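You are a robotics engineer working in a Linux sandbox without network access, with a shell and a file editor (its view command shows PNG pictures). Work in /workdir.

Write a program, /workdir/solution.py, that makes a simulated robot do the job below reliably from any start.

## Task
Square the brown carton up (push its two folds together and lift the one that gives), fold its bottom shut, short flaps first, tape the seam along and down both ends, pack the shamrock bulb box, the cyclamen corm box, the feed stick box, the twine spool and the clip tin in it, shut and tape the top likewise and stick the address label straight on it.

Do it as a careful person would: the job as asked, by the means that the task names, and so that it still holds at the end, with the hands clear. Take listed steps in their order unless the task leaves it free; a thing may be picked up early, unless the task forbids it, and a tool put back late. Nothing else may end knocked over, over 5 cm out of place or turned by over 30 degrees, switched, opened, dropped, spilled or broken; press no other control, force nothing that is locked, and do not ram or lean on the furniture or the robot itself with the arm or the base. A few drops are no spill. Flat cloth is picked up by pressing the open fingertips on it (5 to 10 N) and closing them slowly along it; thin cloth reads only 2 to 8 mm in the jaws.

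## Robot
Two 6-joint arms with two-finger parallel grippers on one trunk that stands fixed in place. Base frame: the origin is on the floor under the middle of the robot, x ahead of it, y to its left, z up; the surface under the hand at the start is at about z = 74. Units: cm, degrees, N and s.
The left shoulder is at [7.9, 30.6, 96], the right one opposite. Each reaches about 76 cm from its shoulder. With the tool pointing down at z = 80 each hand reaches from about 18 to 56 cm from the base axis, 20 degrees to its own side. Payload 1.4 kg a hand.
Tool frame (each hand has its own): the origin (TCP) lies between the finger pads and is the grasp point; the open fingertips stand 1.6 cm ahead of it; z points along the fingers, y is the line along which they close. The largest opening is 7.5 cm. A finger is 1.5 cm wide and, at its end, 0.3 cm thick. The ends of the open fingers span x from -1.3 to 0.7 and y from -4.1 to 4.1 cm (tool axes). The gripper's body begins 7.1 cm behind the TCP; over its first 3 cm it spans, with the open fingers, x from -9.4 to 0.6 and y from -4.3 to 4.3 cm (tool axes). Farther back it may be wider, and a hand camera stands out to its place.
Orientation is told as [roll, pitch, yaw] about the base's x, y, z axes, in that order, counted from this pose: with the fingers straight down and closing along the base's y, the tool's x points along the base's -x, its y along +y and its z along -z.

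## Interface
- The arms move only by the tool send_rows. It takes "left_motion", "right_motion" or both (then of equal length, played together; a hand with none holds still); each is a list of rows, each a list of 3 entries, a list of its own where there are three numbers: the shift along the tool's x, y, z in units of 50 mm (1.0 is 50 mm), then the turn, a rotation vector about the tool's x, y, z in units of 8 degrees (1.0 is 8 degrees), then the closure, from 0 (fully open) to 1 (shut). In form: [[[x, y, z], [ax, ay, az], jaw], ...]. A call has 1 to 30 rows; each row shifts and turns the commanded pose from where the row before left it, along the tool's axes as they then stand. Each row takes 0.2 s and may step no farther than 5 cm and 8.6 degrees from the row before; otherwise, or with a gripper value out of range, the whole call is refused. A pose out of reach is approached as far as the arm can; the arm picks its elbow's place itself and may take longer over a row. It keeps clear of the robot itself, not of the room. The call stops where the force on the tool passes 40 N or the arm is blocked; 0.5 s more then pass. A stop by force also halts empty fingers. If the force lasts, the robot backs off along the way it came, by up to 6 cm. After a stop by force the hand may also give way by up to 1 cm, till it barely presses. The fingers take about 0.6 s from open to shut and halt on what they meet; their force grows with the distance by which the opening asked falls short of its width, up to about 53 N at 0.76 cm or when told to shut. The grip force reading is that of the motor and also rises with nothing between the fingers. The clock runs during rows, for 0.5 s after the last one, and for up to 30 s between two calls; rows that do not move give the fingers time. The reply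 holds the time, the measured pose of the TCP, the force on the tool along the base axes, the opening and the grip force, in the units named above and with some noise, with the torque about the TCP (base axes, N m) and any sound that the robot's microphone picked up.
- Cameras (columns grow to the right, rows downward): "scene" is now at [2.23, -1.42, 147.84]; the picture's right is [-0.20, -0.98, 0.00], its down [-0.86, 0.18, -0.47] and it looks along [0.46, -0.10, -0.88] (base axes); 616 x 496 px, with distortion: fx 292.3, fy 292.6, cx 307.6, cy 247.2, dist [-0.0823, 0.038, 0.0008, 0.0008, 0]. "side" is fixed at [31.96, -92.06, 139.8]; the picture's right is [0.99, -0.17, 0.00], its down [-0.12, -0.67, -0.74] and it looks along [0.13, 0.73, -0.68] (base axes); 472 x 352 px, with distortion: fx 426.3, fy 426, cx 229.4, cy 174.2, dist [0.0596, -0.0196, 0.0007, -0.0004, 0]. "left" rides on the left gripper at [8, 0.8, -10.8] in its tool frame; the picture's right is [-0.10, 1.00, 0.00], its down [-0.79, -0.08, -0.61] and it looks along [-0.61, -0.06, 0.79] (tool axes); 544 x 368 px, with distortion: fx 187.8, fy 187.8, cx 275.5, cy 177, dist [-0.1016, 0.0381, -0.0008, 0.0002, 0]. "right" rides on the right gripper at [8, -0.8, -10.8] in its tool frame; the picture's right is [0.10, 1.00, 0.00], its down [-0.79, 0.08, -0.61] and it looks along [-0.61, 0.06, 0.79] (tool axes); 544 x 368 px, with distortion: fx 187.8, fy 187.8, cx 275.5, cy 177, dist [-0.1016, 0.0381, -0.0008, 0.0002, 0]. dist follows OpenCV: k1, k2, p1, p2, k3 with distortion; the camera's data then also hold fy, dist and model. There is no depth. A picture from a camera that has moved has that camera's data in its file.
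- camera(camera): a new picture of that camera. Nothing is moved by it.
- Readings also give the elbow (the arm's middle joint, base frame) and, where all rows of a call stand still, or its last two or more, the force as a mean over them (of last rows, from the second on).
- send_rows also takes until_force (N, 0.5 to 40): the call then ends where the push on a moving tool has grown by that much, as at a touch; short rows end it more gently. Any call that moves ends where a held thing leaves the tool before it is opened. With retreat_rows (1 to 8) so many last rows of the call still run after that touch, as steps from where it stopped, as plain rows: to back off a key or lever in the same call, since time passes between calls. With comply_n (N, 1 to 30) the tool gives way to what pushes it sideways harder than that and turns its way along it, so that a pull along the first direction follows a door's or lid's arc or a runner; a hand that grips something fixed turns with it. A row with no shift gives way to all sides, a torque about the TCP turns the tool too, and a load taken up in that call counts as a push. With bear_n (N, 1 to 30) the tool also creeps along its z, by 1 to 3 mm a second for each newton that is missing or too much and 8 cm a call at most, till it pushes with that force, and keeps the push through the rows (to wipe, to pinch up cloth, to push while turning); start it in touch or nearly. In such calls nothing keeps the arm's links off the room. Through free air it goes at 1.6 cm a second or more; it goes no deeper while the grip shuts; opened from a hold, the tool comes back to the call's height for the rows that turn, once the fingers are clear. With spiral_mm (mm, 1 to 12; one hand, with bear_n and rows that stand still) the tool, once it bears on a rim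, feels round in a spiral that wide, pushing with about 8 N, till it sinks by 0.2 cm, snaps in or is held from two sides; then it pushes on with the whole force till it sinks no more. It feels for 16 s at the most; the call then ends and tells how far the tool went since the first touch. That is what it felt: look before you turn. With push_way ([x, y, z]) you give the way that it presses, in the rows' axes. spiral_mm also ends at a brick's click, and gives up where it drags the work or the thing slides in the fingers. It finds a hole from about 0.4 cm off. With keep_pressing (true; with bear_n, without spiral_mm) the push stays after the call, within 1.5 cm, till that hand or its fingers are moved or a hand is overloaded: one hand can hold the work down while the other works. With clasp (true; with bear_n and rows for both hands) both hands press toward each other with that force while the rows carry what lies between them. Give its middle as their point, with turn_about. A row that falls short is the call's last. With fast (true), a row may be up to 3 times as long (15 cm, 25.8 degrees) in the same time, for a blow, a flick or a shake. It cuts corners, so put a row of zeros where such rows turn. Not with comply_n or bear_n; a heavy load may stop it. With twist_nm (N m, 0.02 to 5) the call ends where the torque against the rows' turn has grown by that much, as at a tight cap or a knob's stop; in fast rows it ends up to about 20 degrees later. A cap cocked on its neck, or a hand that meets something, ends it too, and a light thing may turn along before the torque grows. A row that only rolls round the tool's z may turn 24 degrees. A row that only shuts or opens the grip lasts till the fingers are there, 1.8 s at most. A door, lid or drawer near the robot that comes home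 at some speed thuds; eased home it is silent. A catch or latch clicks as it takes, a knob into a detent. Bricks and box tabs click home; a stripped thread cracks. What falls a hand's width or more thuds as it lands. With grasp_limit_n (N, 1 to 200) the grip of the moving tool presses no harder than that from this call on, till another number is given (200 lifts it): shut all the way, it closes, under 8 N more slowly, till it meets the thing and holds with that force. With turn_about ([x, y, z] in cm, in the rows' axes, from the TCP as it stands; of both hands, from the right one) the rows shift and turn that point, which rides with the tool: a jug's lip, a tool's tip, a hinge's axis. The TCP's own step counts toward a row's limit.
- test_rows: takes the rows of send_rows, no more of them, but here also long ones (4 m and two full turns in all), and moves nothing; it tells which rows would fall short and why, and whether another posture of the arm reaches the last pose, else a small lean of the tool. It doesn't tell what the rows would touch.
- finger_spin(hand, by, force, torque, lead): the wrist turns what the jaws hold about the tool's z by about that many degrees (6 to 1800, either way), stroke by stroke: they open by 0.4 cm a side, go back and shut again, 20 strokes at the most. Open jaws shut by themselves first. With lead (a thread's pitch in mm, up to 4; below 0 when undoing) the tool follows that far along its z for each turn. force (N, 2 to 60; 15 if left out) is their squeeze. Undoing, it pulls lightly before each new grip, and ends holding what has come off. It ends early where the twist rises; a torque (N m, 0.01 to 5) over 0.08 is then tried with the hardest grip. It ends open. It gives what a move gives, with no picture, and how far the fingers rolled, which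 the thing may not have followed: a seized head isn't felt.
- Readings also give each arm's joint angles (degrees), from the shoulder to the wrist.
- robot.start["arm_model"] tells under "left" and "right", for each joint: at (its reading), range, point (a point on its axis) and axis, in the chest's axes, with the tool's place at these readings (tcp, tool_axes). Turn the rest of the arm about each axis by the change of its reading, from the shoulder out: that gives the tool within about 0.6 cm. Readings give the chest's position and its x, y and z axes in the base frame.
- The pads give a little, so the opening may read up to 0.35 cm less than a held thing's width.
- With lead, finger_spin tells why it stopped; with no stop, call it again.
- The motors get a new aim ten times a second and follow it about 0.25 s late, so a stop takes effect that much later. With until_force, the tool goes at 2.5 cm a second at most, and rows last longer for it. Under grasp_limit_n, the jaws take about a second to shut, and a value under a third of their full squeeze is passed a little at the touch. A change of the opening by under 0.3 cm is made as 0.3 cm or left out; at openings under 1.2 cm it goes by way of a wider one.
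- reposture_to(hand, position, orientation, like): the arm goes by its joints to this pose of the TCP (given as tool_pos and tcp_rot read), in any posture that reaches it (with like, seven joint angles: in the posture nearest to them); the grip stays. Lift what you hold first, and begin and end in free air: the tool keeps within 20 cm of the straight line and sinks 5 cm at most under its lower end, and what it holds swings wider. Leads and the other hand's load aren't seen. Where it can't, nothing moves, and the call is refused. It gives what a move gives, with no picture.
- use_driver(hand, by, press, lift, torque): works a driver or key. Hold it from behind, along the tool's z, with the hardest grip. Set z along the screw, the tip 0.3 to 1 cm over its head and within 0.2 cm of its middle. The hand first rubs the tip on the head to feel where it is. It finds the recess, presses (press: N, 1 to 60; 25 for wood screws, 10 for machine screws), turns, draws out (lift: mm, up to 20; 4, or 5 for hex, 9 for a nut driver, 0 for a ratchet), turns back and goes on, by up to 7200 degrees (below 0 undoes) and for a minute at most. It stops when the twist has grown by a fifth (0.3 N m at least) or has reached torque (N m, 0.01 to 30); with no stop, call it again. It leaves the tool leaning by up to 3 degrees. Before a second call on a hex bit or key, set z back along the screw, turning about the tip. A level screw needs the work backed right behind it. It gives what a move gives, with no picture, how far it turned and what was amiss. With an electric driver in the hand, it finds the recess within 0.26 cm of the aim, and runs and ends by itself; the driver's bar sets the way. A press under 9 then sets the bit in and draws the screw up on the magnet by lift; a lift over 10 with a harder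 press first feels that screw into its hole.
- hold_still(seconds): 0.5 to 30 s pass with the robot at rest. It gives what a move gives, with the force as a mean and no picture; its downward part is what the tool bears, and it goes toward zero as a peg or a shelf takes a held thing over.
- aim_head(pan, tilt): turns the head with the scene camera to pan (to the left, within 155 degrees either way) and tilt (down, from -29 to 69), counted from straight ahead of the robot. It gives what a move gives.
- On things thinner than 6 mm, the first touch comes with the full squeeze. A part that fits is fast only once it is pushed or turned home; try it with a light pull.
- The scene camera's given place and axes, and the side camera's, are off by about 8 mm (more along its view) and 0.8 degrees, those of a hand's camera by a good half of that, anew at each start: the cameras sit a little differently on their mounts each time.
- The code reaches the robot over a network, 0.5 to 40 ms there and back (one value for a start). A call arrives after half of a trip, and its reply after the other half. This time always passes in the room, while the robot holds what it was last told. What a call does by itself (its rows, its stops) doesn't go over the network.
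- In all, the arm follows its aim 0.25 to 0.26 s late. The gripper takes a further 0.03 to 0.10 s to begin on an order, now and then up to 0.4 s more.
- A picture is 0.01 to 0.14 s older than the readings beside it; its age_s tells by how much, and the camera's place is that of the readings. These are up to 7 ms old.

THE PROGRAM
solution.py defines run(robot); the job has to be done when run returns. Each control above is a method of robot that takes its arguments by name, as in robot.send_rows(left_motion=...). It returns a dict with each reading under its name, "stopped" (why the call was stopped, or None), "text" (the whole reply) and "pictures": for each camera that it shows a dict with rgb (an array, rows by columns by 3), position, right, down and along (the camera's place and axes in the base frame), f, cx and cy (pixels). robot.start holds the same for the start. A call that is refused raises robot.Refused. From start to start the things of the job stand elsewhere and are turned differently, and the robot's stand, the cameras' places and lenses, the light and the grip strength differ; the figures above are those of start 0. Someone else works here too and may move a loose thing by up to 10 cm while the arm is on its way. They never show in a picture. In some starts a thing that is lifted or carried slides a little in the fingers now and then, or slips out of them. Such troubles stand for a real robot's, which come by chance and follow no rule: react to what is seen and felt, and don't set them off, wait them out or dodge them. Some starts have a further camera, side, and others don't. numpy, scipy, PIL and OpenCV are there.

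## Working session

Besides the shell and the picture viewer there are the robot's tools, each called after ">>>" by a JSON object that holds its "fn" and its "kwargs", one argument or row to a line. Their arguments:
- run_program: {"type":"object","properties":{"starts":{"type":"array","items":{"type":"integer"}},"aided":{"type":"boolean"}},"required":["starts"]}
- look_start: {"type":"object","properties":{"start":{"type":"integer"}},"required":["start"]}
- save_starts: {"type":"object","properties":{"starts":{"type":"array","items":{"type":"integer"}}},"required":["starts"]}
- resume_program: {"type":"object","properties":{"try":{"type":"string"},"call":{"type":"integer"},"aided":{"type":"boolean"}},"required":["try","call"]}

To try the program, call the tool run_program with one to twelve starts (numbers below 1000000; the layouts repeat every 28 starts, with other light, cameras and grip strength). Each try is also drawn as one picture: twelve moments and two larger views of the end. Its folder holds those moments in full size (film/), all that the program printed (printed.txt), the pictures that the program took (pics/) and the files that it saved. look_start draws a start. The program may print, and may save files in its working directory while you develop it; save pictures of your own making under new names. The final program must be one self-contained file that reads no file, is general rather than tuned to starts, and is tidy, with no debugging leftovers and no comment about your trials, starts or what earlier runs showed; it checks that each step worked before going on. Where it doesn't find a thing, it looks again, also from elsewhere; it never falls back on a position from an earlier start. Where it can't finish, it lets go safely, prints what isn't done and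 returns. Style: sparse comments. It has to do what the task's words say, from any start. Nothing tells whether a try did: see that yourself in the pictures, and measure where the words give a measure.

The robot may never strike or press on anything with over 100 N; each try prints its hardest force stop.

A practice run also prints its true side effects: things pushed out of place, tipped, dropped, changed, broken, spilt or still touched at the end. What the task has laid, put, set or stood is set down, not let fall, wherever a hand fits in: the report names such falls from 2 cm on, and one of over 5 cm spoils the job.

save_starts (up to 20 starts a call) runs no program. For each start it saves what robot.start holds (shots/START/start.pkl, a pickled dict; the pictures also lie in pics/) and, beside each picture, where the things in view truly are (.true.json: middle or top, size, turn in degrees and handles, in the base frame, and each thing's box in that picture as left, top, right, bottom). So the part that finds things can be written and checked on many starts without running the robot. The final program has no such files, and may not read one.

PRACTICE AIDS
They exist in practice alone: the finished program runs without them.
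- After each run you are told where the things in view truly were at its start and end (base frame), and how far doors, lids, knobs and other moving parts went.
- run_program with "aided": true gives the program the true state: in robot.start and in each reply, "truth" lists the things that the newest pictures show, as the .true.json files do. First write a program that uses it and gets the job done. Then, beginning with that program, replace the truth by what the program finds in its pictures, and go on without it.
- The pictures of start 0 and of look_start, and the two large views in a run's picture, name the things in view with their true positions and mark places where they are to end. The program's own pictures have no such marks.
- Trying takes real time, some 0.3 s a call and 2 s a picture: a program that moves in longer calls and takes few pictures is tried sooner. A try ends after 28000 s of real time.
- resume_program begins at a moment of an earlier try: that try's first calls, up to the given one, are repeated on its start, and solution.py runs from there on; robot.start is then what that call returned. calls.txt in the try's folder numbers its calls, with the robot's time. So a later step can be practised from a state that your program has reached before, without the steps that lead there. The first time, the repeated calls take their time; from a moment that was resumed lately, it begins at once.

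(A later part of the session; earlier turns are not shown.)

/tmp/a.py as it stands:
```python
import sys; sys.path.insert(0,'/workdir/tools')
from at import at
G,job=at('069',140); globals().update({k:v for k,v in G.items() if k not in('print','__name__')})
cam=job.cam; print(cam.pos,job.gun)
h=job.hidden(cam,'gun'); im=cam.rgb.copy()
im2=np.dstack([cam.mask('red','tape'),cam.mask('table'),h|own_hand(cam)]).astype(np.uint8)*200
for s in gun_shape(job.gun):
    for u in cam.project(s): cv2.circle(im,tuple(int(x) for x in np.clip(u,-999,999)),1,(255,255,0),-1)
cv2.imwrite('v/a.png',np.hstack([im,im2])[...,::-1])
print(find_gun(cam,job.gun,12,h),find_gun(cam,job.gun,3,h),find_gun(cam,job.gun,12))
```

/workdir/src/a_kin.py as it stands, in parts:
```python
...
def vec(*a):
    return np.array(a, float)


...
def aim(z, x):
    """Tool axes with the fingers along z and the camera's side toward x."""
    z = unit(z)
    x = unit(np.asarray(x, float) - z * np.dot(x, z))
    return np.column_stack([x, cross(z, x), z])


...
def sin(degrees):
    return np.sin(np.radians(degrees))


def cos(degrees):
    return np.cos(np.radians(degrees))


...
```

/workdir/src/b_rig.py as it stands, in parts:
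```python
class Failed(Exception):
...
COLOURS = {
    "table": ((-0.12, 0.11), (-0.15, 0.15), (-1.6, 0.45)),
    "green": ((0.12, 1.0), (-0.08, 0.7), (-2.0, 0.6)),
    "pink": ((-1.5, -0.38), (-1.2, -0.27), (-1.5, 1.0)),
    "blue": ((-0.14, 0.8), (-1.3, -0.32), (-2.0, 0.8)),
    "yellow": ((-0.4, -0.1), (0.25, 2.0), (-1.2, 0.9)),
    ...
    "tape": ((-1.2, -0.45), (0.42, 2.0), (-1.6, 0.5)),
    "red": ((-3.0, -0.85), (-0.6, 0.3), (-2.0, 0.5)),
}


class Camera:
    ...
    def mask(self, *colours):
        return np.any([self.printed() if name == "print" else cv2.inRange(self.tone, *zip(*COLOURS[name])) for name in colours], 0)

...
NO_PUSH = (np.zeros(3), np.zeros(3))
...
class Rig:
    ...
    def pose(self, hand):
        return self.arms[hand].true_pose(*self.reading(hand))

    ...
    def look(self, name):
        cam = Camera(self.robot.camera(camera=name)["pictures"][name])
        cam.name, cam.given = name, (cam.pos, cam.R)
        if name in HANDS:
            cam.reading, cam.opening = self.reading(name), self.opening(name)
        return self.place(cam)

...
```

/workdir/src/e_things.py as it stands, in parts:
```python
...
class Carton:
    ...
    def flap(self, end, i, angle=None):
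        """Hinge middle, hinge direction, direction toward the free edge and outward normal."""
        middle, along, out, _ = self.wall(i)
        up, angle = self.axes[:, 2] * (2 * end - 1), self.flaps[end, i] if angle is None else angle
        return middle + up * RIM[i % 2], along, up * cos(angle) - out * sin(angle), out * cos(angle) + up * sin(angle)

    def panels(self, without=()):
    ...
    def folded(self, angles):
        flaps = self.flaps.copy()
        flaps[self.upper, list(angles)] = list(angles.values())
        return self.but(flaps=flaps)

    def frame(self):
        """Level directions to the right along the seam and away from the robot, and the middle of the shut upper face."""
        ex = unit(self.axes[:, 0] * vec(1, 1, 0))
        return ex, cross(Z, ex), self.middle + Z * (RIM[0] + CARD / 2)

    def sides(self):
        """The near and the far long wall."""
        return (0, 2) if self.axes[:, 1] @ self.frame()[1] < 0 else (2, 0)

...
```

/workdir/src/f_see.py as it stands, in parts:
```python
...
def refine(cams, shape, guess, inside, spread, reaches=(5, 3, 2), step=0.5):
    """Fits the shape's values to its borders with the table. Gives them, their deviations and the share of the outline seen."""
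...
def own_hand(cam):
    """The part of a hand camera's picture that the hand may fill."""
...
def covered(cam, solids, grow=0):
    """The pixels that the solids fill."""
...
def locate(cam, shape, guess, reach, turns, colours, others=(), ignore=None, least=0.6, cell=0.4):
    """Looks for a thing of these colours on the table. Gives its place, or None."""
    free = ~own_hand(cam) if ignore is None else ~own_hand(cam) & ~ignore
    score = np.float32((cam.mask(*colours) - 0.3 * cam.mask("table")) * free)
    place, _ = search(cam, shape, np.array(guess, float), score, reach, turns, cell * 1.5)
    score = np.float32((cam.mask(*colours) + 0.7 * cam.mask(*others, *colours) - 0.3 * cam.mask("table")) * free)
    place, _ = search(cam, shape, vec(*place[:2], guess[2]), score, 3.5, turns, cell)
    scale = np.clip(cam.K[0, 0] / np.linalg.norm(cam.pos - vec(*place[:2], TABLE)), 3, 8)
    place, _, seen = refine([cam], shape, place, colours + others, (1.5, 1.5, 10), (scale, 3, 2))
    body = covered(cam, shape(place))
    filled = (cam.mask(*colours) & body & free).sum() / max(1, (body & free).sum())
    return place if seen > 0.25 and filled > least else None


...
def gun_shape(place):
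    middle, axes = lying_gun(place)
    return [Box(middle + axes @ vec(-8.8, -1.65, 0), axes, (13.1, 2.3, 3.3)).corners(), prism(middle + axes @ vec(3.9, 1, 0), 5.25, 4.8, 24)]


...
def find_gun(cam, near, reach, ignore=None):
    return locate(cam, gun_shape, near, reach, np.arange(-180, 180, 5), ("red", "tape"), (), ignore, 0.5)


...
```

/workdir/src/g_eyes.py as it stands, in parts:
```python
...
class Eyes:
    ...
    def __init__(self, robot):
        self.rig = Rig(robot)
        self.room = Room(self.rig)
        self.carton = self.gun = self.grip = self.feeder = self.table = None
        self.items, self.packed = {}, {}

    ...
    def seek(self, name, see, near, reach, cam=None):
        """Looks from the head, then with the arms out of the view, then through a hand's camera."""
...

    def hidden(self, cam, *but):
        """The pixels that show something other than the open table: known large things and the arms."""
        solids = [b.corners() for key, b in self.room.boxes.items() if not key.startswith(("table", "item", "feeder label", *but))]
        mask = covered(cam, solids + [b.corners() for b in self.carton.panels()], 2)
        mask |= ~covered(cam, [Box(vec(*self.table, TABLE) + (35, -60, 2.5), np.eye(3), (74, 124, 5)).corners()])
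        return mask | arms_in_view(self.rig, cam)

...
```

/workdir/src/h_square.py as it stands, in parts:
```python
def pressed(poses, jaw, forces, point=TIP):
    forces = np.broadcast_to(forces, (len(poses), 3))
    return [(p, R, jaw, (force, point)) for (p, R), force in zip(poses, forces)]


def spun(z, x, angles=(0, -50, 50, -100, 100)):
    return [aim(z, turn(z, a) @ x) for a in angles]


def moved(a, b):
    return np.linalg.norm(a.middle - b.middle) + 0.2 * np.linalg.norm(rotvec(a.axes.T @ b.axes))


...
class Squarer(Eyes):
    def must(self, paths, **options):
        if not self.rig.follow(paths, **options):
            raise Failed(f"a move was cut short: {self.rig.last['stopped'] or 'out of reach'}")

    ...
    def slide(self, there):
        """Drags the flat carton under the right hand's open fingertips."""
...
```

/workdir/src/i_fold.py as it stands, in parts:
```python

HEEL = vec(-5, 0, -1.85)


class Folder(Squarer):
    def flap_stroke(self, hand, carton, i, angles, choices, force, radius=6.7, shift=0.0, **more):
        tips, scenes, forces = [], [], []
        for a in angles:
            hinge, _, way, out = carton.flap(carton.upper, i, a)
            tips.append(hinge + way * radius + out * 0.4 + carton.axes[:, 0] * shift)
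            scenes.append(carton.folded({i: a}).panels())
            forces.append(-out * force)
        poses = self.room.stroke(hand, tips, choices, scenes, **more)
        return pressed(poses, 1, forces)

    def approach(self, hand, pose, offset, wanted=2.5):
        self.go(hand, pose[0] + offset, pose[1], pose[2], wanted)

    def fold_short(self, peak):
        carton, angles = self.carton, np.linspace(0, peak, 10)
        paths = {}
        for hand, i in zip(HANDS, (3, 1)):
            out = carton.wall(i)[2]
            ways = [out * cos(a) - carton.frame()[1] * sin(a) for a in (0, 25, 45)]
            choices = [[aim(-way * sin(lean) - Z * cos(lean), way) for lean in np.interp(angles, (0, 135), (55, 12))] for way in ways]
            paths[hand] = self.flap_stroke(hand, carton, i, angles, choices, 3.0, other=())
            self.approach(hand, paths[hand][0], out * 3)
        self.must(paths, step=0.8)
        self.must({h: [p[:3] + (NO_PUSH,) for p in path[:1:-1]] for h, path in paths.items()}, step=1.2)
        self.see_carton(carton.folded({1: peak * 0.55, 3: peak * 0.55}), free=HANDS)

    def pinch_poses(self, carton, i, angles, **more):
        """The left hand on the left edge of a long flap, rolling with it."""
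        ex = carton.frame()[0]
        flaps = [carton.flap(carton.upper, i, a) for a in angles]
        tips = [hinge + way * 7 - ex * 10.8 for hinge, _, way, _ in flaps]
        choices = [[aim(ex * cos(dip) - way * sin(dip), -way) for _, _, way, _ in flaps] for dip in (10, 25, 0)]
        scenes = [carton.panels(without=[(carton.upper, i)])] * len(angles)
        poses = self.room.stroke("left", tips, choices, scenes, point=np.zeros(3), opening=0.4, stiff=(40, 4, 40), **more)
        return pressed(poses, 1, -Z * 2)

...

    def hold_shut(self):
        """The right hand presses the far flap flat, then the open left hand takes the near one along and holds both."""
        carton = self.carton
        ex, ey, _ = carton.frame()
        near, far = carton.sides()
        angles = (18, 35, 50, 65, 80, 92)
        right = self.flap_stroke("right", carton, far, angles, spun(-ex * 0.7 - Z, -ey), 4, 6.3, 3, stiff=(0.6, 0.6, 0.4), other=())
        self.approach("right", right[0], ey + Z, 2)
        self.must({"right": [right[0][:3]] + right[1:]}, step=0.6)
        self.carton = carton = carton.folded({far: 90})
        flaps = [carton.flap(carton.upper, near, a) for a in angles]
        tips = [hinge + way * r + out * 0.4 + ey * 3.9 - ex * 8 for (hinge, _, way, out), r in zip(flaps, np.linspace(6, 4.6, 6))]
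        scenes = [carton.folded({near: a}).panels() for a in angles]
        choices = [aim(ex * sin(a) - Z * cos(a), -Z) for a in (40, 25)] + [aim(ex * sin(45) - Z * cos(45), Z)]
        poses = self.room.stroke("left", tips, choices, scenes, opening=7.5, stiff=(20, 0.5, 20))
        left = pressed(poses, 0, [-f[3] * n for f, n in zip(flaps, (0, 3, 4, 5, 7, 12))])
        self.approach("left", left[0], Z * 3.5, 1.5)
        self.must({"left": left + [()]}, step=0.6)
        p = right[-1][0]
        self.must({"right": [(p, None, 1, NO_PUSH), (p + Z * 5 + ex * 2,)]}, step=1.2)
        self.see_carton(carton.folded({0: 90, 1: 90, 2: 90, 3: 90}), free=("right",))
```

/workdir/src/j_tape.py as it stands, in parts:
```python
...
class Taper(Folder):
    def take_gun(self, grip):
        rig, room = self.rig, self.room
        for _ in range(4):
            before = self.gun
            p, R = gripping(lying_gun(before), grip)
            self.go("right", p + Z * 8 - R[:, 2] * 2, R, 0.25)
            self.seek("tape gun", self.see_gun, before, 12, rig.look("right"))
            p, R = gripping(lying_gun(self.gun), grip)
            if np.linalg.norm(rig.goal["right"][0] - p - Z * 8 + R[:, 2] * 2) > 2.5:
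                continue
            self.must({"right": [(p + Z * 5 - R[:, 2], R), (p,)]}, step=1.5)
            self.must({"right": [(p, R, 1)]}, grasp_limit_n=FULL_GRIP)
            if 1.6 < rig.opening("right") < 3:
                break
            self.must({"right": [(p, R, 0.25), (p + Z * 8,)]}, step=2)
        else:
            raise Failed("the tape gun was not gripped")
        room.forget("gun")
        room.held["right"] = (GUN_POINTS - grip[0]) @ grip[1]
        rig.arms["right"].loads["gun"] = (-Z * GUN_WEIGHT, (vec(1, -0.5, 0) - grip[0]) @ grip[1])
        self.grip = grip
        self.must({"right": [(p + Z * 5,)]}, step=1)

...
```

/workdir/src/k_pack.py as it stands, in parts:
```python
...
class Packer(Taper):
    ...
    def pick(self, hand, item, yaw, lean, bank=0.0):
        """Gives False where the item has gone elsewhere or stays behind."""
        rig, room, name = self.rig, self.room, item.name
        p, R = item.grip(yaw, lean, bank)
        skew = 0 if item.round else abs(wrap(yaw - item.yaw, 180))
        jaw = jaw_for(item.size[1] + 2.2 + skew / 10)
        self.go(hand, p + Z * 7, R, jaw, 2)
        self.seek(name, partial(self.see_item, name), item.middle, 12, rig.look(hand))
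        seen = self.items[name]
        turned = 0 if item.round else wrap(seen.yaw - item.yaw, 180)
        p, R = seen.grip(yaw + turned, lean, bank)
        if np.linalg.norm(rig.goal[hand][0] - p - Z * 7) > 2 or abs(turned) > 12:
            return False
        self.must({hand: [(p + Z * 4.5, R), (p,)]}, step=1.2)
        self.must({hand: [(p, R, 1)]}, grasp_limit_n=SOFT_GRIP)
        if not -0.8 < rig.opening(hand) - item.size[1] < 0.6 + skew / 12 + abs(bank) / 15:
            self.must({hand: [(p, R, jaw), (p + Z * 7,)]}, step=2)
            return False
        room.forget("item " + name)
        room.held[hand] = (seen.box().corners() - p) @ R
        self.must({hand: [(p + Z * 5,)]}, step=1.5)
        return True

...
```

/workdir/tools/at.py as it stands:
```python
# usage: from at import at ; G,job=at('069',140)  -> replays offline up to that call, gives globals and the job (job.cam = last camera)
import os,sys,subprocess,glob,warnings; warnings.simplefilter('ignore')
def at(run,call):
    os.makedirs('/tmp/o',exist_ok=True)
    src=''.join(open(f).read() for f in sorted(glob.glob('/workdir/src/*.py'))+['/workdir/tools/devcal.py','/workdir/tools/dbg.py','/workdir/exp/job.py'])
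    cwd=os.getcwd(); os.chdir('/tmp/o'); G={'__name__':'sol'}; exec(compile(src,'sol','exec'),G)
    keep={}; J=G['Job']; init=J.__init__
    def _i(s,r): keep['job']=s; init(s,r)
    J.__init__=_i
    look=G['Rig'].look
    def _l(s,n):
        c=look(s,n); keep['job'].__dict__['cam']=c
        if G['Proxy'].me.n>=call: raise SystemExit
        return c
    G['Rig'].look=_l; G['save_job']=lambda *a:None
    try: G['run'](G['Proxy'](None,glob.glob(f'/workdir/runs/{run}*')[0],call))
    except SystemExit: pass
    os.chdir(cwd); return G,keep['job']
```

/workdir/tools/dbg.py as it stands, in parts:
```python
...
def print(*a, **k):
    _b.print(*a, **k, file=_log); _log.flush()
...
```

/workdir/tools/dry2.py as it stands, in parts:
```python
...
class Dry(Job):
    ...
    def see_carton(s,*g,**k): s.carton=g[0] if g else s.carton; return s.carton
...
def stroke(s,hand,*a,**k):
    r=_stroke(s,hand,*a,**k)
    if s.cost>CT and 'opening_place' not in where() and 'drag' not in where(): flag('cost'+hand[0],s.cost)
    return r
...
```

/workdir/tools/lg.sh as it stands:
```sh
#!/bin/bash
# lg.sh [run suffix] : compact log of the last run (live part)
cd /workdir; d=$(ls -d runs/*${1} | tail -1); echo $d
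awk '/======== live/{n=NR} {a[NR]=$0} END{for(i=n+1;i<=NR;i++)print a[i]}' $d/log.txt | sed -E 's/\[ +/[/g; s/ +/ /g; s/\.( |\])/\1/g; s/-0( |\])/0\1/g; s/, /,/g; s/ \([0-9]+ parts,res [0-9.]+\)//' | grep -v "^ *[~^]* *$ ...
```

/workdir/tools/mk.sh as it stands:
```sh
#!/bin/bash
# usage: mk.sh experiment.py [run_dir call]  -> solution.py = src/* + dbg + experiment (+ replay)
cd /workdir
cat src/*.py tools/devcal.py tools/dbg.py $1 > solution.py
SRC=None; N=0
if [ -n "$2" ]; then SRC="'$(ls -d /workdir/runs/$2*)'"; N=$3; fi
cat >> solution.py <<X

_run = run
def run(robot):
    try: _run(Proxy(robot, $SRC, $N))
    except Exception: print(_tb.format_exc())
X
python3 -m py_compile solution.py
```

View /workdir/v/a.png

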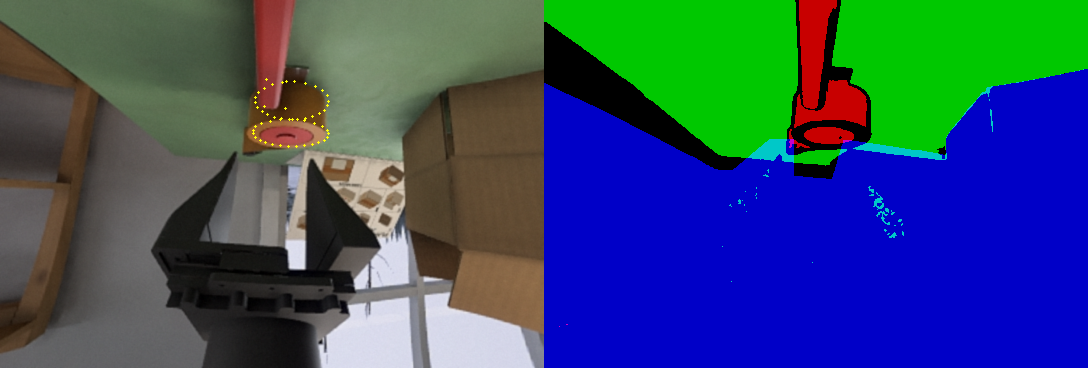

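```bash
cd /workdir && cat >> /tmp/a.py <<'E'
for u in ((290,20),(270,20),(258,133),(320,133),(290,134),(310,105),(300,72),(430,200),(200,60)): print(u,cam.tone[u[1],u[0]].round(2))
COLOURS['warm']=((-3,-0.4),(-0.7,2),(-2,1))
for oth in ((),('warm',)):
    free=~own_hand(cam)&~h
    pl,_,seen=refine([cam],gun_shape,job.gun,('red','tape')+oth,(1.5,1.5,10),(8,3,2)); body=covered(cam,gun_shape(pl))
    print(pl,seen,(cam.mask('red','tape')&body&free).sum()/(body&free).sum(), locate(cam,gun_shape,job.gun,12,np.arange(-180,180,5),('red','tape'),oth,h,0.5))
E
python3 /tmp/a.py
```

```text
[ 29.58 -55.39  88.56] [ 50.1  -49.47   9.72]
None None None
(290, 20) [-0.72 -0.22  0.05]
(270, 20) [-1.1  -0.23 -0.2 ]
(258, 133) [-0.62  0.31 -0.08]
(320, 133) [-0.46  0.01  0.36]
(290, 134) [-1.33 -0.22 -0.68]
(310, 105) [-0.6   0.71 -0.6 ]
(300, 72) [-0.45 -0.12 -0.6 ]
(430, 200) [-0.36  0.07 -0.41]
(200, 60) [ 0.02 -0.01 -0.23]
[ 50.07 -50.03   8.16] 0.05309734513274336 0.628494983277592 None
[ 50.43 -49.68   8.73] 0.3125 0.5957129290462624 [ 50.01 -50.23   9.78]
```

```bash
cd /workdir && python3 - <<'E'
s=open('src/b_rig.py').read()
s=s.replace('''    "red": ((-3.0, -0.85), (-0.6, 0.3), (-2.0, 0.5)),
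''','''    "red": ((-3.0, -0.85), (-0.6, 0.3), (-2.0, 0.5)),
    "warm": ((-3.0, -0.4), (-0.7, 2.0), (-2.0, 1.0)),
''')
open('src/b_rig.py','w').write(s)
s=open('src/f_see.py').read()
s=s.replace('("red", "tape"), (), ignore, 0.5)','("red", "tape"), ("warm",), ignore, 0.4)')
s=s.replace("return place if seen > 0.25 and filled > least else None","return place if seen > 0.2 and filled > least else None")
open('src/f_see.py','w').write(s)
s=open('src/g_eyes.py').read()
s=s.replace("self.feeder = self.table = None","self.feeder = self.table = self.sought = None")
s=s.replace('''    def hidden(self, cam, *but):''','''    def look_again(self, hand, name, see, near):
        """From where the hand hovers; a thing that was just found from elsewhere is not sought a second time."""
        just, self.sought = self.sought == name, None
        if not see(self.rig.look(hand), near, 12) and not just:
            self.seek(name, see, near, 12)
            self.sought = name

    def hidden(self, cam, *but):''')
open('src/g_eyes.py','w').write(s)
s=open('src/j_tape.py').read()
s=s.replace('self.seek("tape gun", self.see_gun, before, 12, rig.look("right"))','self.look_again("right", "tape gun", self.see_gun, before)')
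open('src/j_tape.py','w').write(s)
s=open('src/k_pack.py').read()
s=s.replace('self.seek(name, partial(self.see_item, name), item.middle, 12, rig.look(hand))','self.look_again(hand, name, partial(self.see_item, name), item.middle)')
open('src/k_pack.py','w').write(s)
E
tools/mk.sh exp/job.py 069 126; sed -i 's/vars(job).update(d\[.job.\])/vars(job).update({k:v for k,v in d["job"].items() if k!="cam"})/' exp/job.py
```

```text
(no output)
```

>>> {"fn": "resume_program", "kwargs": {
  "try": "069_start4",
  "call": 79,
  "aided": true
}}

```text
start 4: the program ran to its end; ended at 191 s after 1 calls; force stops 0; side effects: parcel front bottom is still touched; parcel right is still touched; picture: runs/070_start4/film.png
truly, at the start (base frame, cm): brown carton middle [49.5, -6.5, 74.2], turned -90.0 degrees; shamrock bulb box middle [50.2, 33.1, 76.0], turned 86.0 degrees; brown carton inside top [45.0, -6.5, 82.8], turned -90.0 degrees; cyclamen corm box middle [58.4, 27.0, 76.0], turned 121.0 degrees; feed stick box middle [41.2, 25.3, 75.2], turned 130.0 degrees; twine spool middle [69.4, 27.5, 75.9], turned 145.0 degrees; clip tin middle [39.6, 13.8, 75.5], turned -174.0 degrees; address label middle [59.0, 14.0, 81.5], turned -90.0 degrees; brown carton front bottom flap middle [40.1, -6.5, 74.2], turned to 0.0 degrees (shut 90.0, open 0.0); brown carton left bottom flap middle [40.5, -3.0, 74.9], turned to 0.0 degrees (shut 90.0, open 0.0); brown carton back bottom flap middle [40.1, -23.5, 75.2], turned to 0.0 degrees (shut 90.0, open 0.0); brown carton left wall middle [49.5, -3.0, 74.9], turned to 2.0 degrees (shut 90.0, open 0.0); brown carton right bottom flap middle [40.5, -27.0, 74.5], turned to -0.0 degrees (shut 90.0, open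 0.0); brown carton back wall middle [49.5, -23.5, 75.2], turned to 178.0 degrees (shut 90.0, open 0.0); spider plantlet middle [49.9, 73.3, 79.8], turned 90.0 degrees; brown carton right wall middle [49.5, -27.0, 74.5], turned to 2.0 degrees (shut 90.0, open 0.0)
truly, at the end (base frame, cm): brown carton middle [53.2, -8.4, 76.9], turned -101.0 degrees; shamrock bulb box middle [50.2, 33.1, 76.0], turned 86.0 degrees; brown carton inside top [48.4, -9.5, 85.4], turned -101.0 degrees; cyclamen corm box middle [58.4, 27.0, 76.0], turned 121.0 degrees; feed stick box middle [41.2, 25.3, 75.2], turned 130.0 degrees; twine spool middle [69.4, 27.5, 75.9], turned 145.0 degrees; clip tin middle [33.7, 18.6, 75.5], turned 6.0 degrees; address label middle [59.0, 14.0, 81.5], turned -90.0 degrees; brown carton right wall middle [50.1, -24.9, 81.2], turned to 67.8 degrees (shut 90.0, open 0.0); brown carton left bottom flap middle [45.6, -0.1, 86.8], turned to 1.5 degrees (shut 90.0, open 0.0); brown carton front bottom flap middle [43.9, -6.7, 77.0], turned to 1.6 degrees (shut 90.0, open 0.0); brown carton right bottom flap middle [41.2, -23.2, 81.2], turned to -0.0 degrees (shut 90.0, open 0.0); brown carton back wall middle [51.3, -18.2, 91.1], turned to 112.2 degrees (shut 90.0, open 0.0); brown carton left wall middle [54.4, -1.7, 86.9], turned to 67.8 degrees (shut 90.0, open 0.0); brown carton back bottom flap middle [42.1, -16.4, 91.1], turned to 0.0 degrees (shut 90.0, open 0.0); brown carton right top flap middle [58.9, -26.6, 81.2], turned to -0.0 degrees (shut 90.0, open 0.0)
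truly, parts that move: brown carton front bottom flap turns from 90 (shut) to 0 (open) degrees: 0 at the start, 0 to 1.6 on the way, 1.6 at the end; brown carton left bottom flap turns from 90 (shut) to 0 (open) degrees: 0 at the start, 0 to 2.2 on the way, 1.5 at the end; brown carton back bottom flap turns from 90 (shut) to 0 (open) degrees: 0 at the start, 0 to 0 on the way, 0 at the end; brown carton left wall turns from 90 (shut) to 0 (open) degrees: 2 at the start, 2 to 69.9 on the way, 67.8 at the end; brown carton right bottom flap turns from 90 (shut) to 0 (open) degrees: -0 at the start, -0 to -0 on the way, -0 at the end; brown carton back wall turns from 90 (shut) to 0 (open) degrees: 178 at the start, 110.1 to 178 on the way, 112.2 at the end; brown carton right wall turns from 90 (shut) to 0 (open) degrees: 2 at the start, 2 to 69.9 on the way, 67.8 at the end; brown carton left top flap turns from 90 (shut) to 0 (open) degrees: 0 at the start, 0 to 0 on the way, 0 at the end
```

>>> {"fn": "resume_program", "kwargs": {
  "try": "069_start4",
  "call": 126,
  "aided": true
}}

```text
start 4: the program ran to its end; ended at 509 s after 63 calls; force stops 0; side effects: parcel back bottom is still touched; picture: runs/071_start4/film.png
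truly, at the start (base frame, cm): brown carton middle [49.5, -6.5, 74.2], turned -90.0 degrees; shamrock bulb box middle [50.2, 33.1, 76.0], turned 86.0 degrees; brown carton inside top [45.0, -6.5, 82.8], turned -90.0 degrees; cyclamen corm box middle [58.4, 27.0, 76.0], turned 121.0 degrees; feed stick box middle [41.2, 25.3, 75.2], turned 130.0 degrees; twine spool middle [69.4, 27.5, 75.9], turned 145.0 degrees; clip tin middle [39.6, 13.8, 75.5], turned -174.0 degrees; address label middle [59.0, 14.0, 81.5], turned -90.0 degrees; brown carton front bottom flap middle [40.1, -6.5, 74.2], turned to 0.0 degrees (shut 90.0, open 0.0); brown carton left bottom flap middle [40.5, -3.0, 74.9], turned to 0.0 degrees (shut 90.0, open 0.0); brown carton back bottom flap middle [40.1, -23.5, 75.2], turned to 0.0 degrees (shut 90.0, open 0.0); brown carton left wall middle [49.5, -3.0, 74.9], turned to 2.0 degrees (shut 90.0, open 0.0); brown carton right bottom flap middle [40.5, -27.0, 74.5], turned to -0.0 degrees (shut 90.0, open 0.0); brown carton back wall middle [49.5, -23.5, 75.2], turned to 178.0 degrees (shut 90.0, open 0.0); spider plantlet middle [49.9, 73.3, 79.8], turned 90.0 degrees; brown carton right wall middle [49.5, -27.0, 74.5], turned to 2.0 degrees (shut 90.0, open 0.0)
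truly, at the end (base frame, cm): brown carton middle [35.3, 30.5, 91.6], turned 24.0 degrees; shamrock bulb box middle [46.7, 39.1, 76.0], turned 58.0 degrees; brown carton inside top [31.9, 38.4, 96.1], turned 24.0 degrees; cyclamen corm box middle [58.4, 27.0, 76.0], turned 121.0 degrees; feed stick box middle [41.2, 25.3, 75.2], turned 130.0 degrees; twine spool middle [69.4, 27.5, 75.9], turned 145.0 degrees; clip tin middle [33.4, 18.9, 75.5], turned 5.0 degrees; address label middle [59.0, 14.0, 81.5], turned -90.0 degrees; brown carton back bottom flap middle [28.1, 46.5, 101.1], turned to -3.3 degrees (shut 90.0, open 0.0); brown carton back wall middle [27.9, 46.2, 91.7], turned to 88.9 degrees (shut 90.0, open 0.0); brown carton left bottom flap middle [22.9, 34.5, 100.2], turned to 34.3 degrees (shut 90.0, open 0.0); brown carton right bottom flap middle [39.2, 41.6, 97.6], turned to 70.5 degrees (shut 90.0, open 0.0); brown carton left wall middle [20.5, 33.4, 92.0], turned to 91.1 degrees (shut 90.0, open 0.0); brown carton front bottom flap middle [35.5, 30.8, 101.0], turned to 3.5 degrees (shut 90.0, open 0.0); brown carton right wall middle [42.7, 43.3, 91.3], turned to 91.1 degrees (shut 90.0, open 0.0); brown carton back top flap middle [27.7, 46.1, 82.4], turned to 0.8 degrees (shut 90.0, open 0.0)
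truly, parts that move: brown carton front bottom flap turns from 90 (shut) to 0 (open) degrees: 0 at the start, -1.5 to 73 on the way, 3.5 at the end; brown carton left bottom flap turns from 90 (shut) to 0 (open) degrees: 0 at the start, 0 to 129.3 on the way, 34.3 at the end; brown carton back bottom flap turns from 90 (shut) to 0 (open) degrees: 0 at the start, -53 to 74.3 on the way, -3.3 at the end; brown carton left wall turns from 90 (shut) to 0 (open) degrees: 2 at the start, 2 to 135 on the way, 91.1 at the end; brown carton right bottom flap turns from 90 (shut) to 0 (open) degrees: -0 at the start, -0 to 128.9 on the way, 70.5 at the end; brown carton back wall turns from 90 (shut) to 0 (open) degrees: 178 at the start, 45 to 178 on the way, 88.9 at the end; brown carton right wall turns from 90 (shut) to 0 (open) degrees: 2 at the start, 2 to 91.8 on the way, 91.1 at the end; brown carton right top flap turns from 90 (shut) to 0 (open) degrees: -0 at the start, -0 to -0 on the way, -0 at the end
```

```bash
cd /workdir && W=170 tools/lg.sh | tail -n +8 | head -70
```

```text
#131 342s carry<fetch_gun | l p[39.3 -4.2 88.2] e[-0.3 0.3 0 ] a0 F[-3 8 -1] o5.63 | r p[45.3 -31.4 88.2] e[0.2 -0.1 -0.1] a0 F[3 -10 -1] o0.0
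#132 344s carry<fetch_gun | l p[35.6 -5.2 90.1] e[-0.2 0.3 -0.2] a0 F[-2 5 -1] o5.63 | r p[49.8 -28.8 90.6] e[0 -0.2 0.3] a0 F[1 -5 0] o0.0
#133 346s carry<fetch_gun | l p[35.6 -5.4 88.7] e[-0.1 0.1 0.7] a1 F[-4 6 3] o5.63 | r p[50 -28.8 88.5] e[0.2 -0.2 0.4] a1 F[5 -7 0] o0.0
#134 347s carry<fetch_gun | l p[35.5 -5.2 88.2] e[-0.2 0.3 0.1] a0 F[0 0 3] o5.63 | r p[50.1 -29 88.3] e[0.2 -0.4 0.2] a1 F[-2 1 0] o0.0
#135 349s carry<fetch_gun | l p[33.5 -2.5 88 ] e[-0.3 0.1 -0.3] a1 F[1 -1 0] o5.63 | r p[52 -31.5 88.6] e[0.2 0 0.3] a0 F[-6 6 1] o0.0
#136 SEE carry<fetch_gun carton [44.5 -16.3 87.7] way -54.7 shear 90 fits 0.60/0.03
 carton [44.7 -15.8 87.6] moved[0.2 0.5 -0.1] turned[0 0 -1] shear 90 flaps [[28,86,35,85],[0,0,0,0]]
#138 357s go<rest | l p[25.9 46.1 101.9] e[-0.1 0.1 -0.1] a0 F[-2 -2 -3] o5.63
#139 362s go<take_gun | r p[42.9 -52.4 86.3] e[0.3 0.1 -0.1] a1 F[2 -1 0] o5.63
#140 SEE gun by right: [49.9 -50.2 10.2]
#141 364s take_gun<fetch_gun | r p[44.1 -53 77.3] e[0.1 0 0.3] a1 F[-2 3 3] o5.63
#142 366s take_gun<fetch_gun | r p[44.1 -52.9 77.3] e[0.2 0 0.3] a0 F[-1 0 1] o2.17
#143 367s take_gun<fetch_gun | r p[44 -52.9 81.6] e[0 0 -0.4] a0 F[-1 0 -5] o2.17
#144 374s go<lay_gun | r p[51.3 -52.1 81.3] e[0.3 -0.1 0.3] a1 F[4 0 -5] o2.17
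#145 375s lay_gun<fetch_gun | r p[51.3 -52.1 77.6] e[0.3 -0.1 0.6] a0 F[-8 2 -3] o2.17
#146 376s lay_gun<fetch_gun | r p[51.2 -52.1 77.4] e[0.2 -0.1 0.4] a0 F[-3 1 1] o2.17
#147 377s lay_gun<fetch_gun | r p[51.2 -52.1 77.5] e[0.2 -0.1 0.5] a0 F[1 0 0] o5.57
#148 379s lay_gun<fetch_gun | r p[51.4 -50.7 86.1] e[0.1 -0.1 -0.3] a1 F[7 -1 -1] o5.57
#149 SEE gun by right: [51.9 -58.5 -99.3]
=== STEP 4 taping the bottom at call 149 clock 379 cpu 3
#150 385s go<approach | r p[52.8 -15.2 101.6] e[0.3 -0.2 0.5] a1 F[1 0 1] o0.0
#151 390s hold_shut<tape_seam | r p[48.3 -18.5 94.2] e[0.2 -0.4 -0.2] a1 F[-4 -3 4] o0.0
#153 398s go<approach | l p[36.1 -10.6 103.6] e[-0.5 0.3 0.2] a0 F[-2 3 -3] o7.51
#154 405s hold_shut<tape_seam | l p[38.6 -7.8 92.1] e[-0.6 1.2 -2.1] a4 F[2 0 7] o7.51
#155 407s hold_shut<tape_seam | r p[49.3 -19.7 99.1] e[0.1 0.1 -0.3] a3 F[8 0 3] o0.0
#156 SEE hold_shut<tape_seam carton [38.7 -19.9 87.7] way -64.1 shear 90 fits 0.66/0.06
 carton [38.8 -19.4 87.6] moved[0.1 0.4 -0.1] turned[0 0 0] shear 90 flaps [[28,86,34,128],[0,0,0,0]]
#157 411s go<take_gun | r p[51.8 -51.3 86.9] e[0.4 0.1 0.4] a0 F[-8 2 -1] o5.65
#158 SEE gun by right: [51.8 -58.9 -100.1]
#159 413s take_gun<tape_seam | r p[51.6 -52.2 77 ] e[0.4 0.1 0.4] a0 F[0 1 1] o5.65
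#160 414s take_gun<tape_seam | r p[51.6 -52.1 76.8] e[0.3 0.2 0.2] a0 F[3 0 1] o2.17
#161 416s take_gun<tape_seam | r p[51.4 -52.2 80.9] e[0.1 0.1 -0.7] a1 F[0 0 -5] o2.17
#162 422s go<tape | r p[50 -42.1 107.2] e[0.3 -0.2 -0.2] a1 F[5 -3 -3] o2.17
#163 424s tape<tape_seam | r p[48.5 -39.2 107.3] e[0.3 -0.4 -0.1] a0 F[5 -2 -2] o2.17 | l p[38.4 -7.6 92 ] e[-0.7 1.4 -2.2] a5 F[0 0 7] o7.51
#164 427s tape<tape_seam | r p[48.3 -38.4 111 ] e[0.1 0.3 0.2] a2 F[2 -4 -5] o2.17 | l p[38.4 -7.8 92.1] e[-0.7 1.2 -2.2] a4 F[0 3 9] o7.51
#165 432s tape<tape_seam | r p[46.2 -34.2 114.6] e[0.5 -0.5 0.2] a1 F[4 -4 0] o2.17 | l p[38.4 -7.7 92 ] e[-0.7 1.3 -2.3] a4 F[0 -1 6] o7.51
#166 437s tape<tape_seam | r p[43.2 -28.7 115.4] e[2.3 -5 0.6] a15 F[3 -8 2] o2.17 | l p[38.2 -7.5 91.9] e[-0.9 1.5 -2.3] a5 F[0 3 9] o7.51
#167 440s let_go<tape | l p[38.3 -7.4 97.7] e[-0.2 0.3 -0.6] a1 F[0 0 -1] o7.51
#168 445s go<approach | l p[40.5 -8.1 99.8] e[-0.7 0 2 ] a3 F[0 1 3] o1.91
#169 448s hold_aside<tape | l p[41.4 -7.9 95.7] e[0.3 0.1 1.9] a2 F[2 0 15] o0.49
 >> #172 the left forearm leant on something,up to 7 N
#172 464s tape<tape_seam | r p[26.9 4.4 107.2] e[0.3 -1.4 1.5] a6 F[-1 3 0] o2.17
#173 467s tape<tape_seam | r p[27.7 1.9 101.5] e[1.1 -3.9 0.2] a16 F[-1 0 -3] o2.17 | l p[42 -6.6 94.6] e[0.9 1.5 0.8] a2 F[4 4 16] o0.87
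#174 471s tape<tape_seam | r p[31 -5 106.1] e[1 -3.8 -0.4] a14 F[-2 0 -4] o2.17 | l p[42.2 -6.3 94.5] e[1 1.8 0.7] a3 F[2 7 16] o0.9
#175 477s tape<tape_seam | r p[28.6 1.4 116 ] e[0.8 -1.9 -0.7] a6 F[1 -4 -7] o2.17 | l p[42.1 -6.3 94.4] e[1 1.8 0.6] a2 F[2 7 15] o0.87
#176 479s let_go<tape | l p[40.7 -6.4 96.1] e[0.2 0.3 -1.7] a2 F[3 -1 -4] o0.32
#178 490s go<lay_gun | r p[51.2 -51.9 80.7] e[0.2 0.1 0.1] a0 F[1 0 -4] o2.17
#179 492s lay_gun<tape_seam | r p[51.6 -52.8 78.7] e[0.6 -0.8 2.1] a4 F[4 -1 0] o2.17
#180 492s lay_gun<tape_seam | r p[51.5 -52.7 77.9] e[0.5 -0.7 1.3] a3 F[0 2 2] o2.17
#181 493s lay_gun<tape_seam | r p[51.5 -52.1 77.1] e[0.5 -0.1 0.5] a1 F[-2 1 1] o5.57
#182 495s lay_gun<tape_seam | r p[51.2 -51.7 86 ] e[0.1 -0.2 -0.5] a1 F[1 -1 -1] o5.57
#183 SEE gun by right: [51.8 -59.3 -99.5]
#187 503s go<rest | l p[26.5 46 102.2] e[0.5 0 0.2] a1 F[2 0 0] o0.32
#188 509s go<rest | r p[24.4 -52.2 103 ] e[0.4 -0.2 0 ] a1 F[2 -1 1] o5.57
Traceback (most recent call last):
 File "solution.py",line 2081,in run
 try: _run(Proxy(robot,'/workdir/runs/069_start4',126))
 File "solution.py",line 2076,in run
 step()
 File "solution.py",line 1816,in tape_seam
 self.see_carton(free=HANDS)
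 File "solution.py",line 2034,in _w
 r=old(self,*a,**k); after(self,r,*a,**k); return r
 File "solution.py",line 1088,in see_carton
 raise Failed("the carton does not stand as it should")
<run_path>.Failed: the carton does not stand as it should
```

View /workdir/runs/071_start4/film.png

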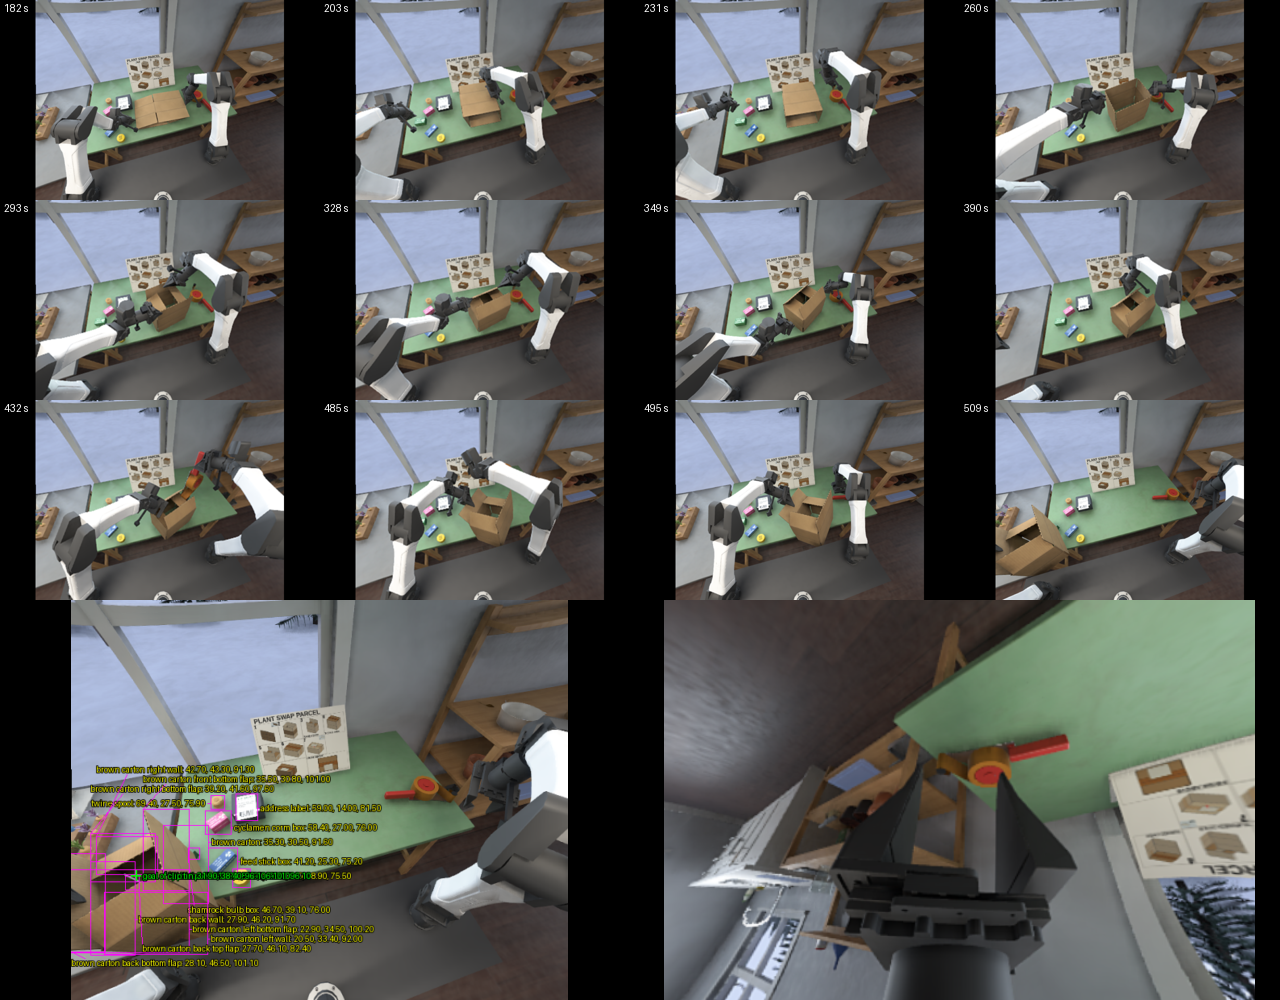

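```bash
cd /workdir && python3 - <<'E'
s=open('src/i_fold.py').read()
a=s.index("    def flap_stroke("); b=s.index("    def approach(")
s=s[:a]+s[b:]
s=s.replace('''            paths[hand] = self.flap_stroke(hand, carton, i, angles, choices, 3.0, other=())
''','''            flaps = [carton.flap(carton.upper, i, a) for a in angles]
            tips = [hinge + way * 6.7 + normal * 0.4 for hinge, _, way, normal in flaps]
            poses = self.room.stroke(hand, tips, choices, [carton.folded({i: a}).panels() for a in angles], other=())
            paths[hand] = pressed(poses, 1, [-3 * flap[3] for flap in flaps])
''')
s=s.replace("HEEL = vec(-5, 0, -1.85)\n","""HEEL = vec(-5, 0, -1.85)
# A long flap's angle, and how far from its hinge it is pressed: from above, so that the light carton does not slide.
SHUTTING = {14: 8.2, 25: 6.7, 35: 5.8, 50: 5.1, 65: 4.8, 80: 4.7, 92: 4.6}
""")
s=s[:s.index("    def hold_shut(")]+'''    def shutting(self, hand, i, offset, choices, jaw, force, **more):
        carton = self.carton
        flaps = [carton.flap(carton.upper, i, a) for a in SHUTTING]
        tips = [hinge + way * r + out * 0.4 + offset for (hinge, _, way, out), r in zip(flaps, SHUTTING.values())]
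        poses = self.room.stroke(hand, tips, choices, [carton.folded({i: max(a, 35)}).panels() for a in SHUTTING], **more)
        path = pressed(poses, jaw, -np.outer((0, 0, 2, 3.5, 4.5, 5, force), Z))
        self.approach(hand, path[0], Z * 3, 1.5)
        return path

    def hold_shut(self):
        """The right hand presses the far flap flat, then the open left hand takes the near one along and holds both."""
        carton = self.carton
        ex, ey, _ = carton.frame()
        near, far = carton.sides()
        right = self.shutting("right", far, ex * 3, spun(-ex * 0.7 - Z, -ey), 1, 6, stiff=(0.6, 0.6, 0.4), other=())
        self.must({"right": right}, step=0.6)
        if moved(carton, self.see_carton(carton.folded({far: 90}))) > 1.5:
            raise Failed("the carton slid away under the far flap")
        ex, ey, _ = self.carton.frame()
        choices = [aim(ex * sin(a) - Z * cos(a), -Z) for a in (40, 25)] + [aim(ex * sin(45) - Z * cos(45), Z)]
        left = self.shutting("left", near, ey * 3.9 - ex * 8, choices, 0, 12, opening=7.5, stiff=(20, 0.5, 20))
        self.must({"left": left + [()]}, step=0.6)
        p = right[-1][0]
        self.must({"right": [(p, None, 1, NO_PUSH), (p + Z * 5 + ex * 2,)]}, step=1.2)
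        before = self.carton
        self.see_carton(before.folded({0: 90, 1: 90, 2: 90, 3: 90}), free=("right",))
        if moved(before, self.carton) > 1.5 or self.rig.pose("left")[0][2] < left[-1][0][2] - 1.2:
            raise Failed("the flaps are not held shut")
'''
open('src/i_fold.py','w').write(s)
E
tools/mk.sh exp/job.py 071 149
```

```text
(no output)
```

>>> {"fn": "resume_program", "kwargs": {
  "try": "071_start4",
  "call": 149,
  "aided": true
}}

```text
start 4: the program ran to its end; ended at 391 s after 3 calls; force stops 0; side effects: parcel back is still touched; parcel back bottom is still touched; picture: runs/072_start4/film.png
truly, at the start (base frame, cm): brown carton middle [49.5, -6.5, 74.2], turned -90.0 degrees; shamrock bulb box middle [50.2, 33.1, 76.0], turned 86.0 degrees; brown carton inside top [45.0, -6.5, 82.8], turned -90.0 degrees; cyclamen corm box middle [58.4, 27.0, 76.0], turned 121.0 degrees; feed stick box middle [41.2, 25.3, 75.2], turned 130.0 degrees; twine spool middle [69.4, 27.5, 75.9], turned 145.0 degrees; clip tin middle [39.6, 13.8, 75.5], turned -174.0 degrees; address label middle [59.0, 14.0, 81.5], turned -90.0 degrees; brown carton front bottom flap middle [40.1, -6.5, 74.2], turned to 0.0 degrees (shut 90.0, open 0.0); brown carton left bottom flap middle [40.5, -3.0, 74.9], turned to 0.0 degrees (shut 90.0, open 0.0); brown carton back bottom flap middle [40.1, -23.5, 75.2], turned to 0.0 degrees (shut 90.0, open 0.0); brown carton left wall middle [49.5, -3.0, 74.9], turned to 2.0 degrees (shut 90.0, open 0.0); brown carton right bottom flap middle [40.5, -27.0, 74.5], turned to -0.0 degrees (shut 90.0, open 0.0); brown carton back wall middle [49.5, -23.5, 75.2], turned to 178.0 degrees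 (shut 90.0, open 0.0); spider plantlet middle [49.9, 73.3, 79.8], turned 90.0 degrees; brown carton right wall middle [49.5, -27.0, 74.5], turned to 2.0 degrees (shut 90.0, open 0.0)
truly, at the end (base frame, cm): brown carton middle [32.7, -22.6, 87.6], turned -61.0 degrees; shamrock bulb box middle [50.2, 33.1, 76.0], turned 86.0 degrees; brown carton inside top [40.3, -18.4, 92.1], turned -61.0 degrees; cyclamen corm box middle [58.4, 27.0, 76.0], turned 121.0 degrees; feed stick box middle [41.2, 25.3, 75.2], turned 130.0 degrees; twine spool middle [69.4, 27.5, 75.9], turned 145.0 degrees; clip tin middle [33.7, 18.6, 75.5], turned 6.0 degrees; address label middle [59.0, 14.0, 81.5], turned -90.0 degrees; brown carton back bottom flap middle [45.7, -15.5, 96.2], turned to 35.8 degrees (shut 90.0, open 0.0); brown carton back wall middle [47.9, -14.2, 87.6], turned to 90.4 degrees (shut 90.0, open 0.0); brown carton right bottom flap middle [44.2, -25.3, 92.6], turned to 86.4 degrees (shut 90.0, open 0.0); brown carton right wall middle [46.3, -29.1, 87.6], turned to 89.6 degrees (shut 90.0, open 0.0); brown carton left bottom flap middle [36.5, -11.6, 92.7], turned to 85.5 degrees (shut 90.0, open 0.0); brown carton front bottom flap middle [34.5, -21.6, 96.5], turned to 28.2 degrees (shut 90.0, open 0.0); brown carton back top flap middle [48.0, -14.2, 78.3], turned to -0.2 degrees (shut 90.0, open 0.0); brown carton left wall middle [34.4, -7.8, 87.6], turned to 89.6 degrees (shut 90.0, open 0.0)
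truly, parts that move: brown carton front bottom flap turns from 90 (shut) to 0 (open) degrees: 0 at the start, 0 to 28.2 on the way, 28.2 at the end; brown carton left bottom flap turns from 90 (shut) to 0 (open) degrees: 0 at the start, 0 to 86.6 on the way, 85.5 at the end; brown carton back bottom flap turns from 90 (shut) to 0 (open) degrees: 0 at the start, 0 to 35.9 on the way, 35.8 at the end; brown carton left wall turns from 90 (shut) to 0 (open) degrees: 2 at the start, 2 to 89.6 on the way, 89.6 at the end; brown carton right bottom flap turns from 90 (shut) to 0 (open) degrees: -0 at the start, -0 to 87.2 on the way, 86.4 at the end; brown carton back wall turns from 90 (shut) to 0 (open) degrees: 178 at the start, 90.4 to 178 on the way, 90.4 at the end; brown carton right wall turns from 90 (shut) to 0 (open) degrees: 2 at the start, 2 to 89.6 on the way, 89.6 at the end; brown carton left top flap turns from 90 (shut) to 0 (open) degrees: 0 at the start, 0 to 0 on the way, 0 at the end
```

```bash
cd /workdir && W=170 tools/lg.sh | head -12; grep -n "def hold_shut" -A32 old/src7/i_fold.py | head -5; ls old; grep -ln "hold_shut\|def shut" exp/*.py old/*/*.py | head
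```

```text
runs/072_start4
=== STEP 4 taping the bottom at call 149 clock 379 cpu 1
#150 385s go<approach | r p[51.9 -16 104.9] e[0.2 -0.2 -0.1] a1 F[4 0 2] o0.0
#151 391s hold_shut<tape_seam | r p[49.8 -17.6 94.2] e[0.4 -0.4 -0.2] a1 F[8 0 7] o0.0
#152 SEE hold_shut<tape_seam carton [40.2 -18.9 87.7] way -60.3 shear 90 fits 0.69/0.00
 carton [40.3 -18.4 87.6] moved[0.1 0.5 -0.1] turned[0 0 0] shear 90 flaps [[28,86,36,86],[0,0,0,0]]
Traceback (most recent call last):
 File "solution.py",line 2083,in run
 try: _run(Proxy(robot,'/workdir/runs/071_start4',149))
 File "solution.py",line 2078,in run
 step()
 File "solution.py",line 1814,in tape_seam
79:    def hold_shut(self):
80-        """The right hand presses the far flap flat, then the open left hand takes the near one along and holds both."""
81-        carton = self.carton
82-        ex, ey, _ = carton.frame()
83-        near, far = carton.sides()
src6
src7
src8
exp/e27.py
exp/e28.py
old/src6/h_fold.py
old/src7/i_fold.py
old/src7/m_job.py
old/src8/i_fold.py
old/src8/m_job.py
```

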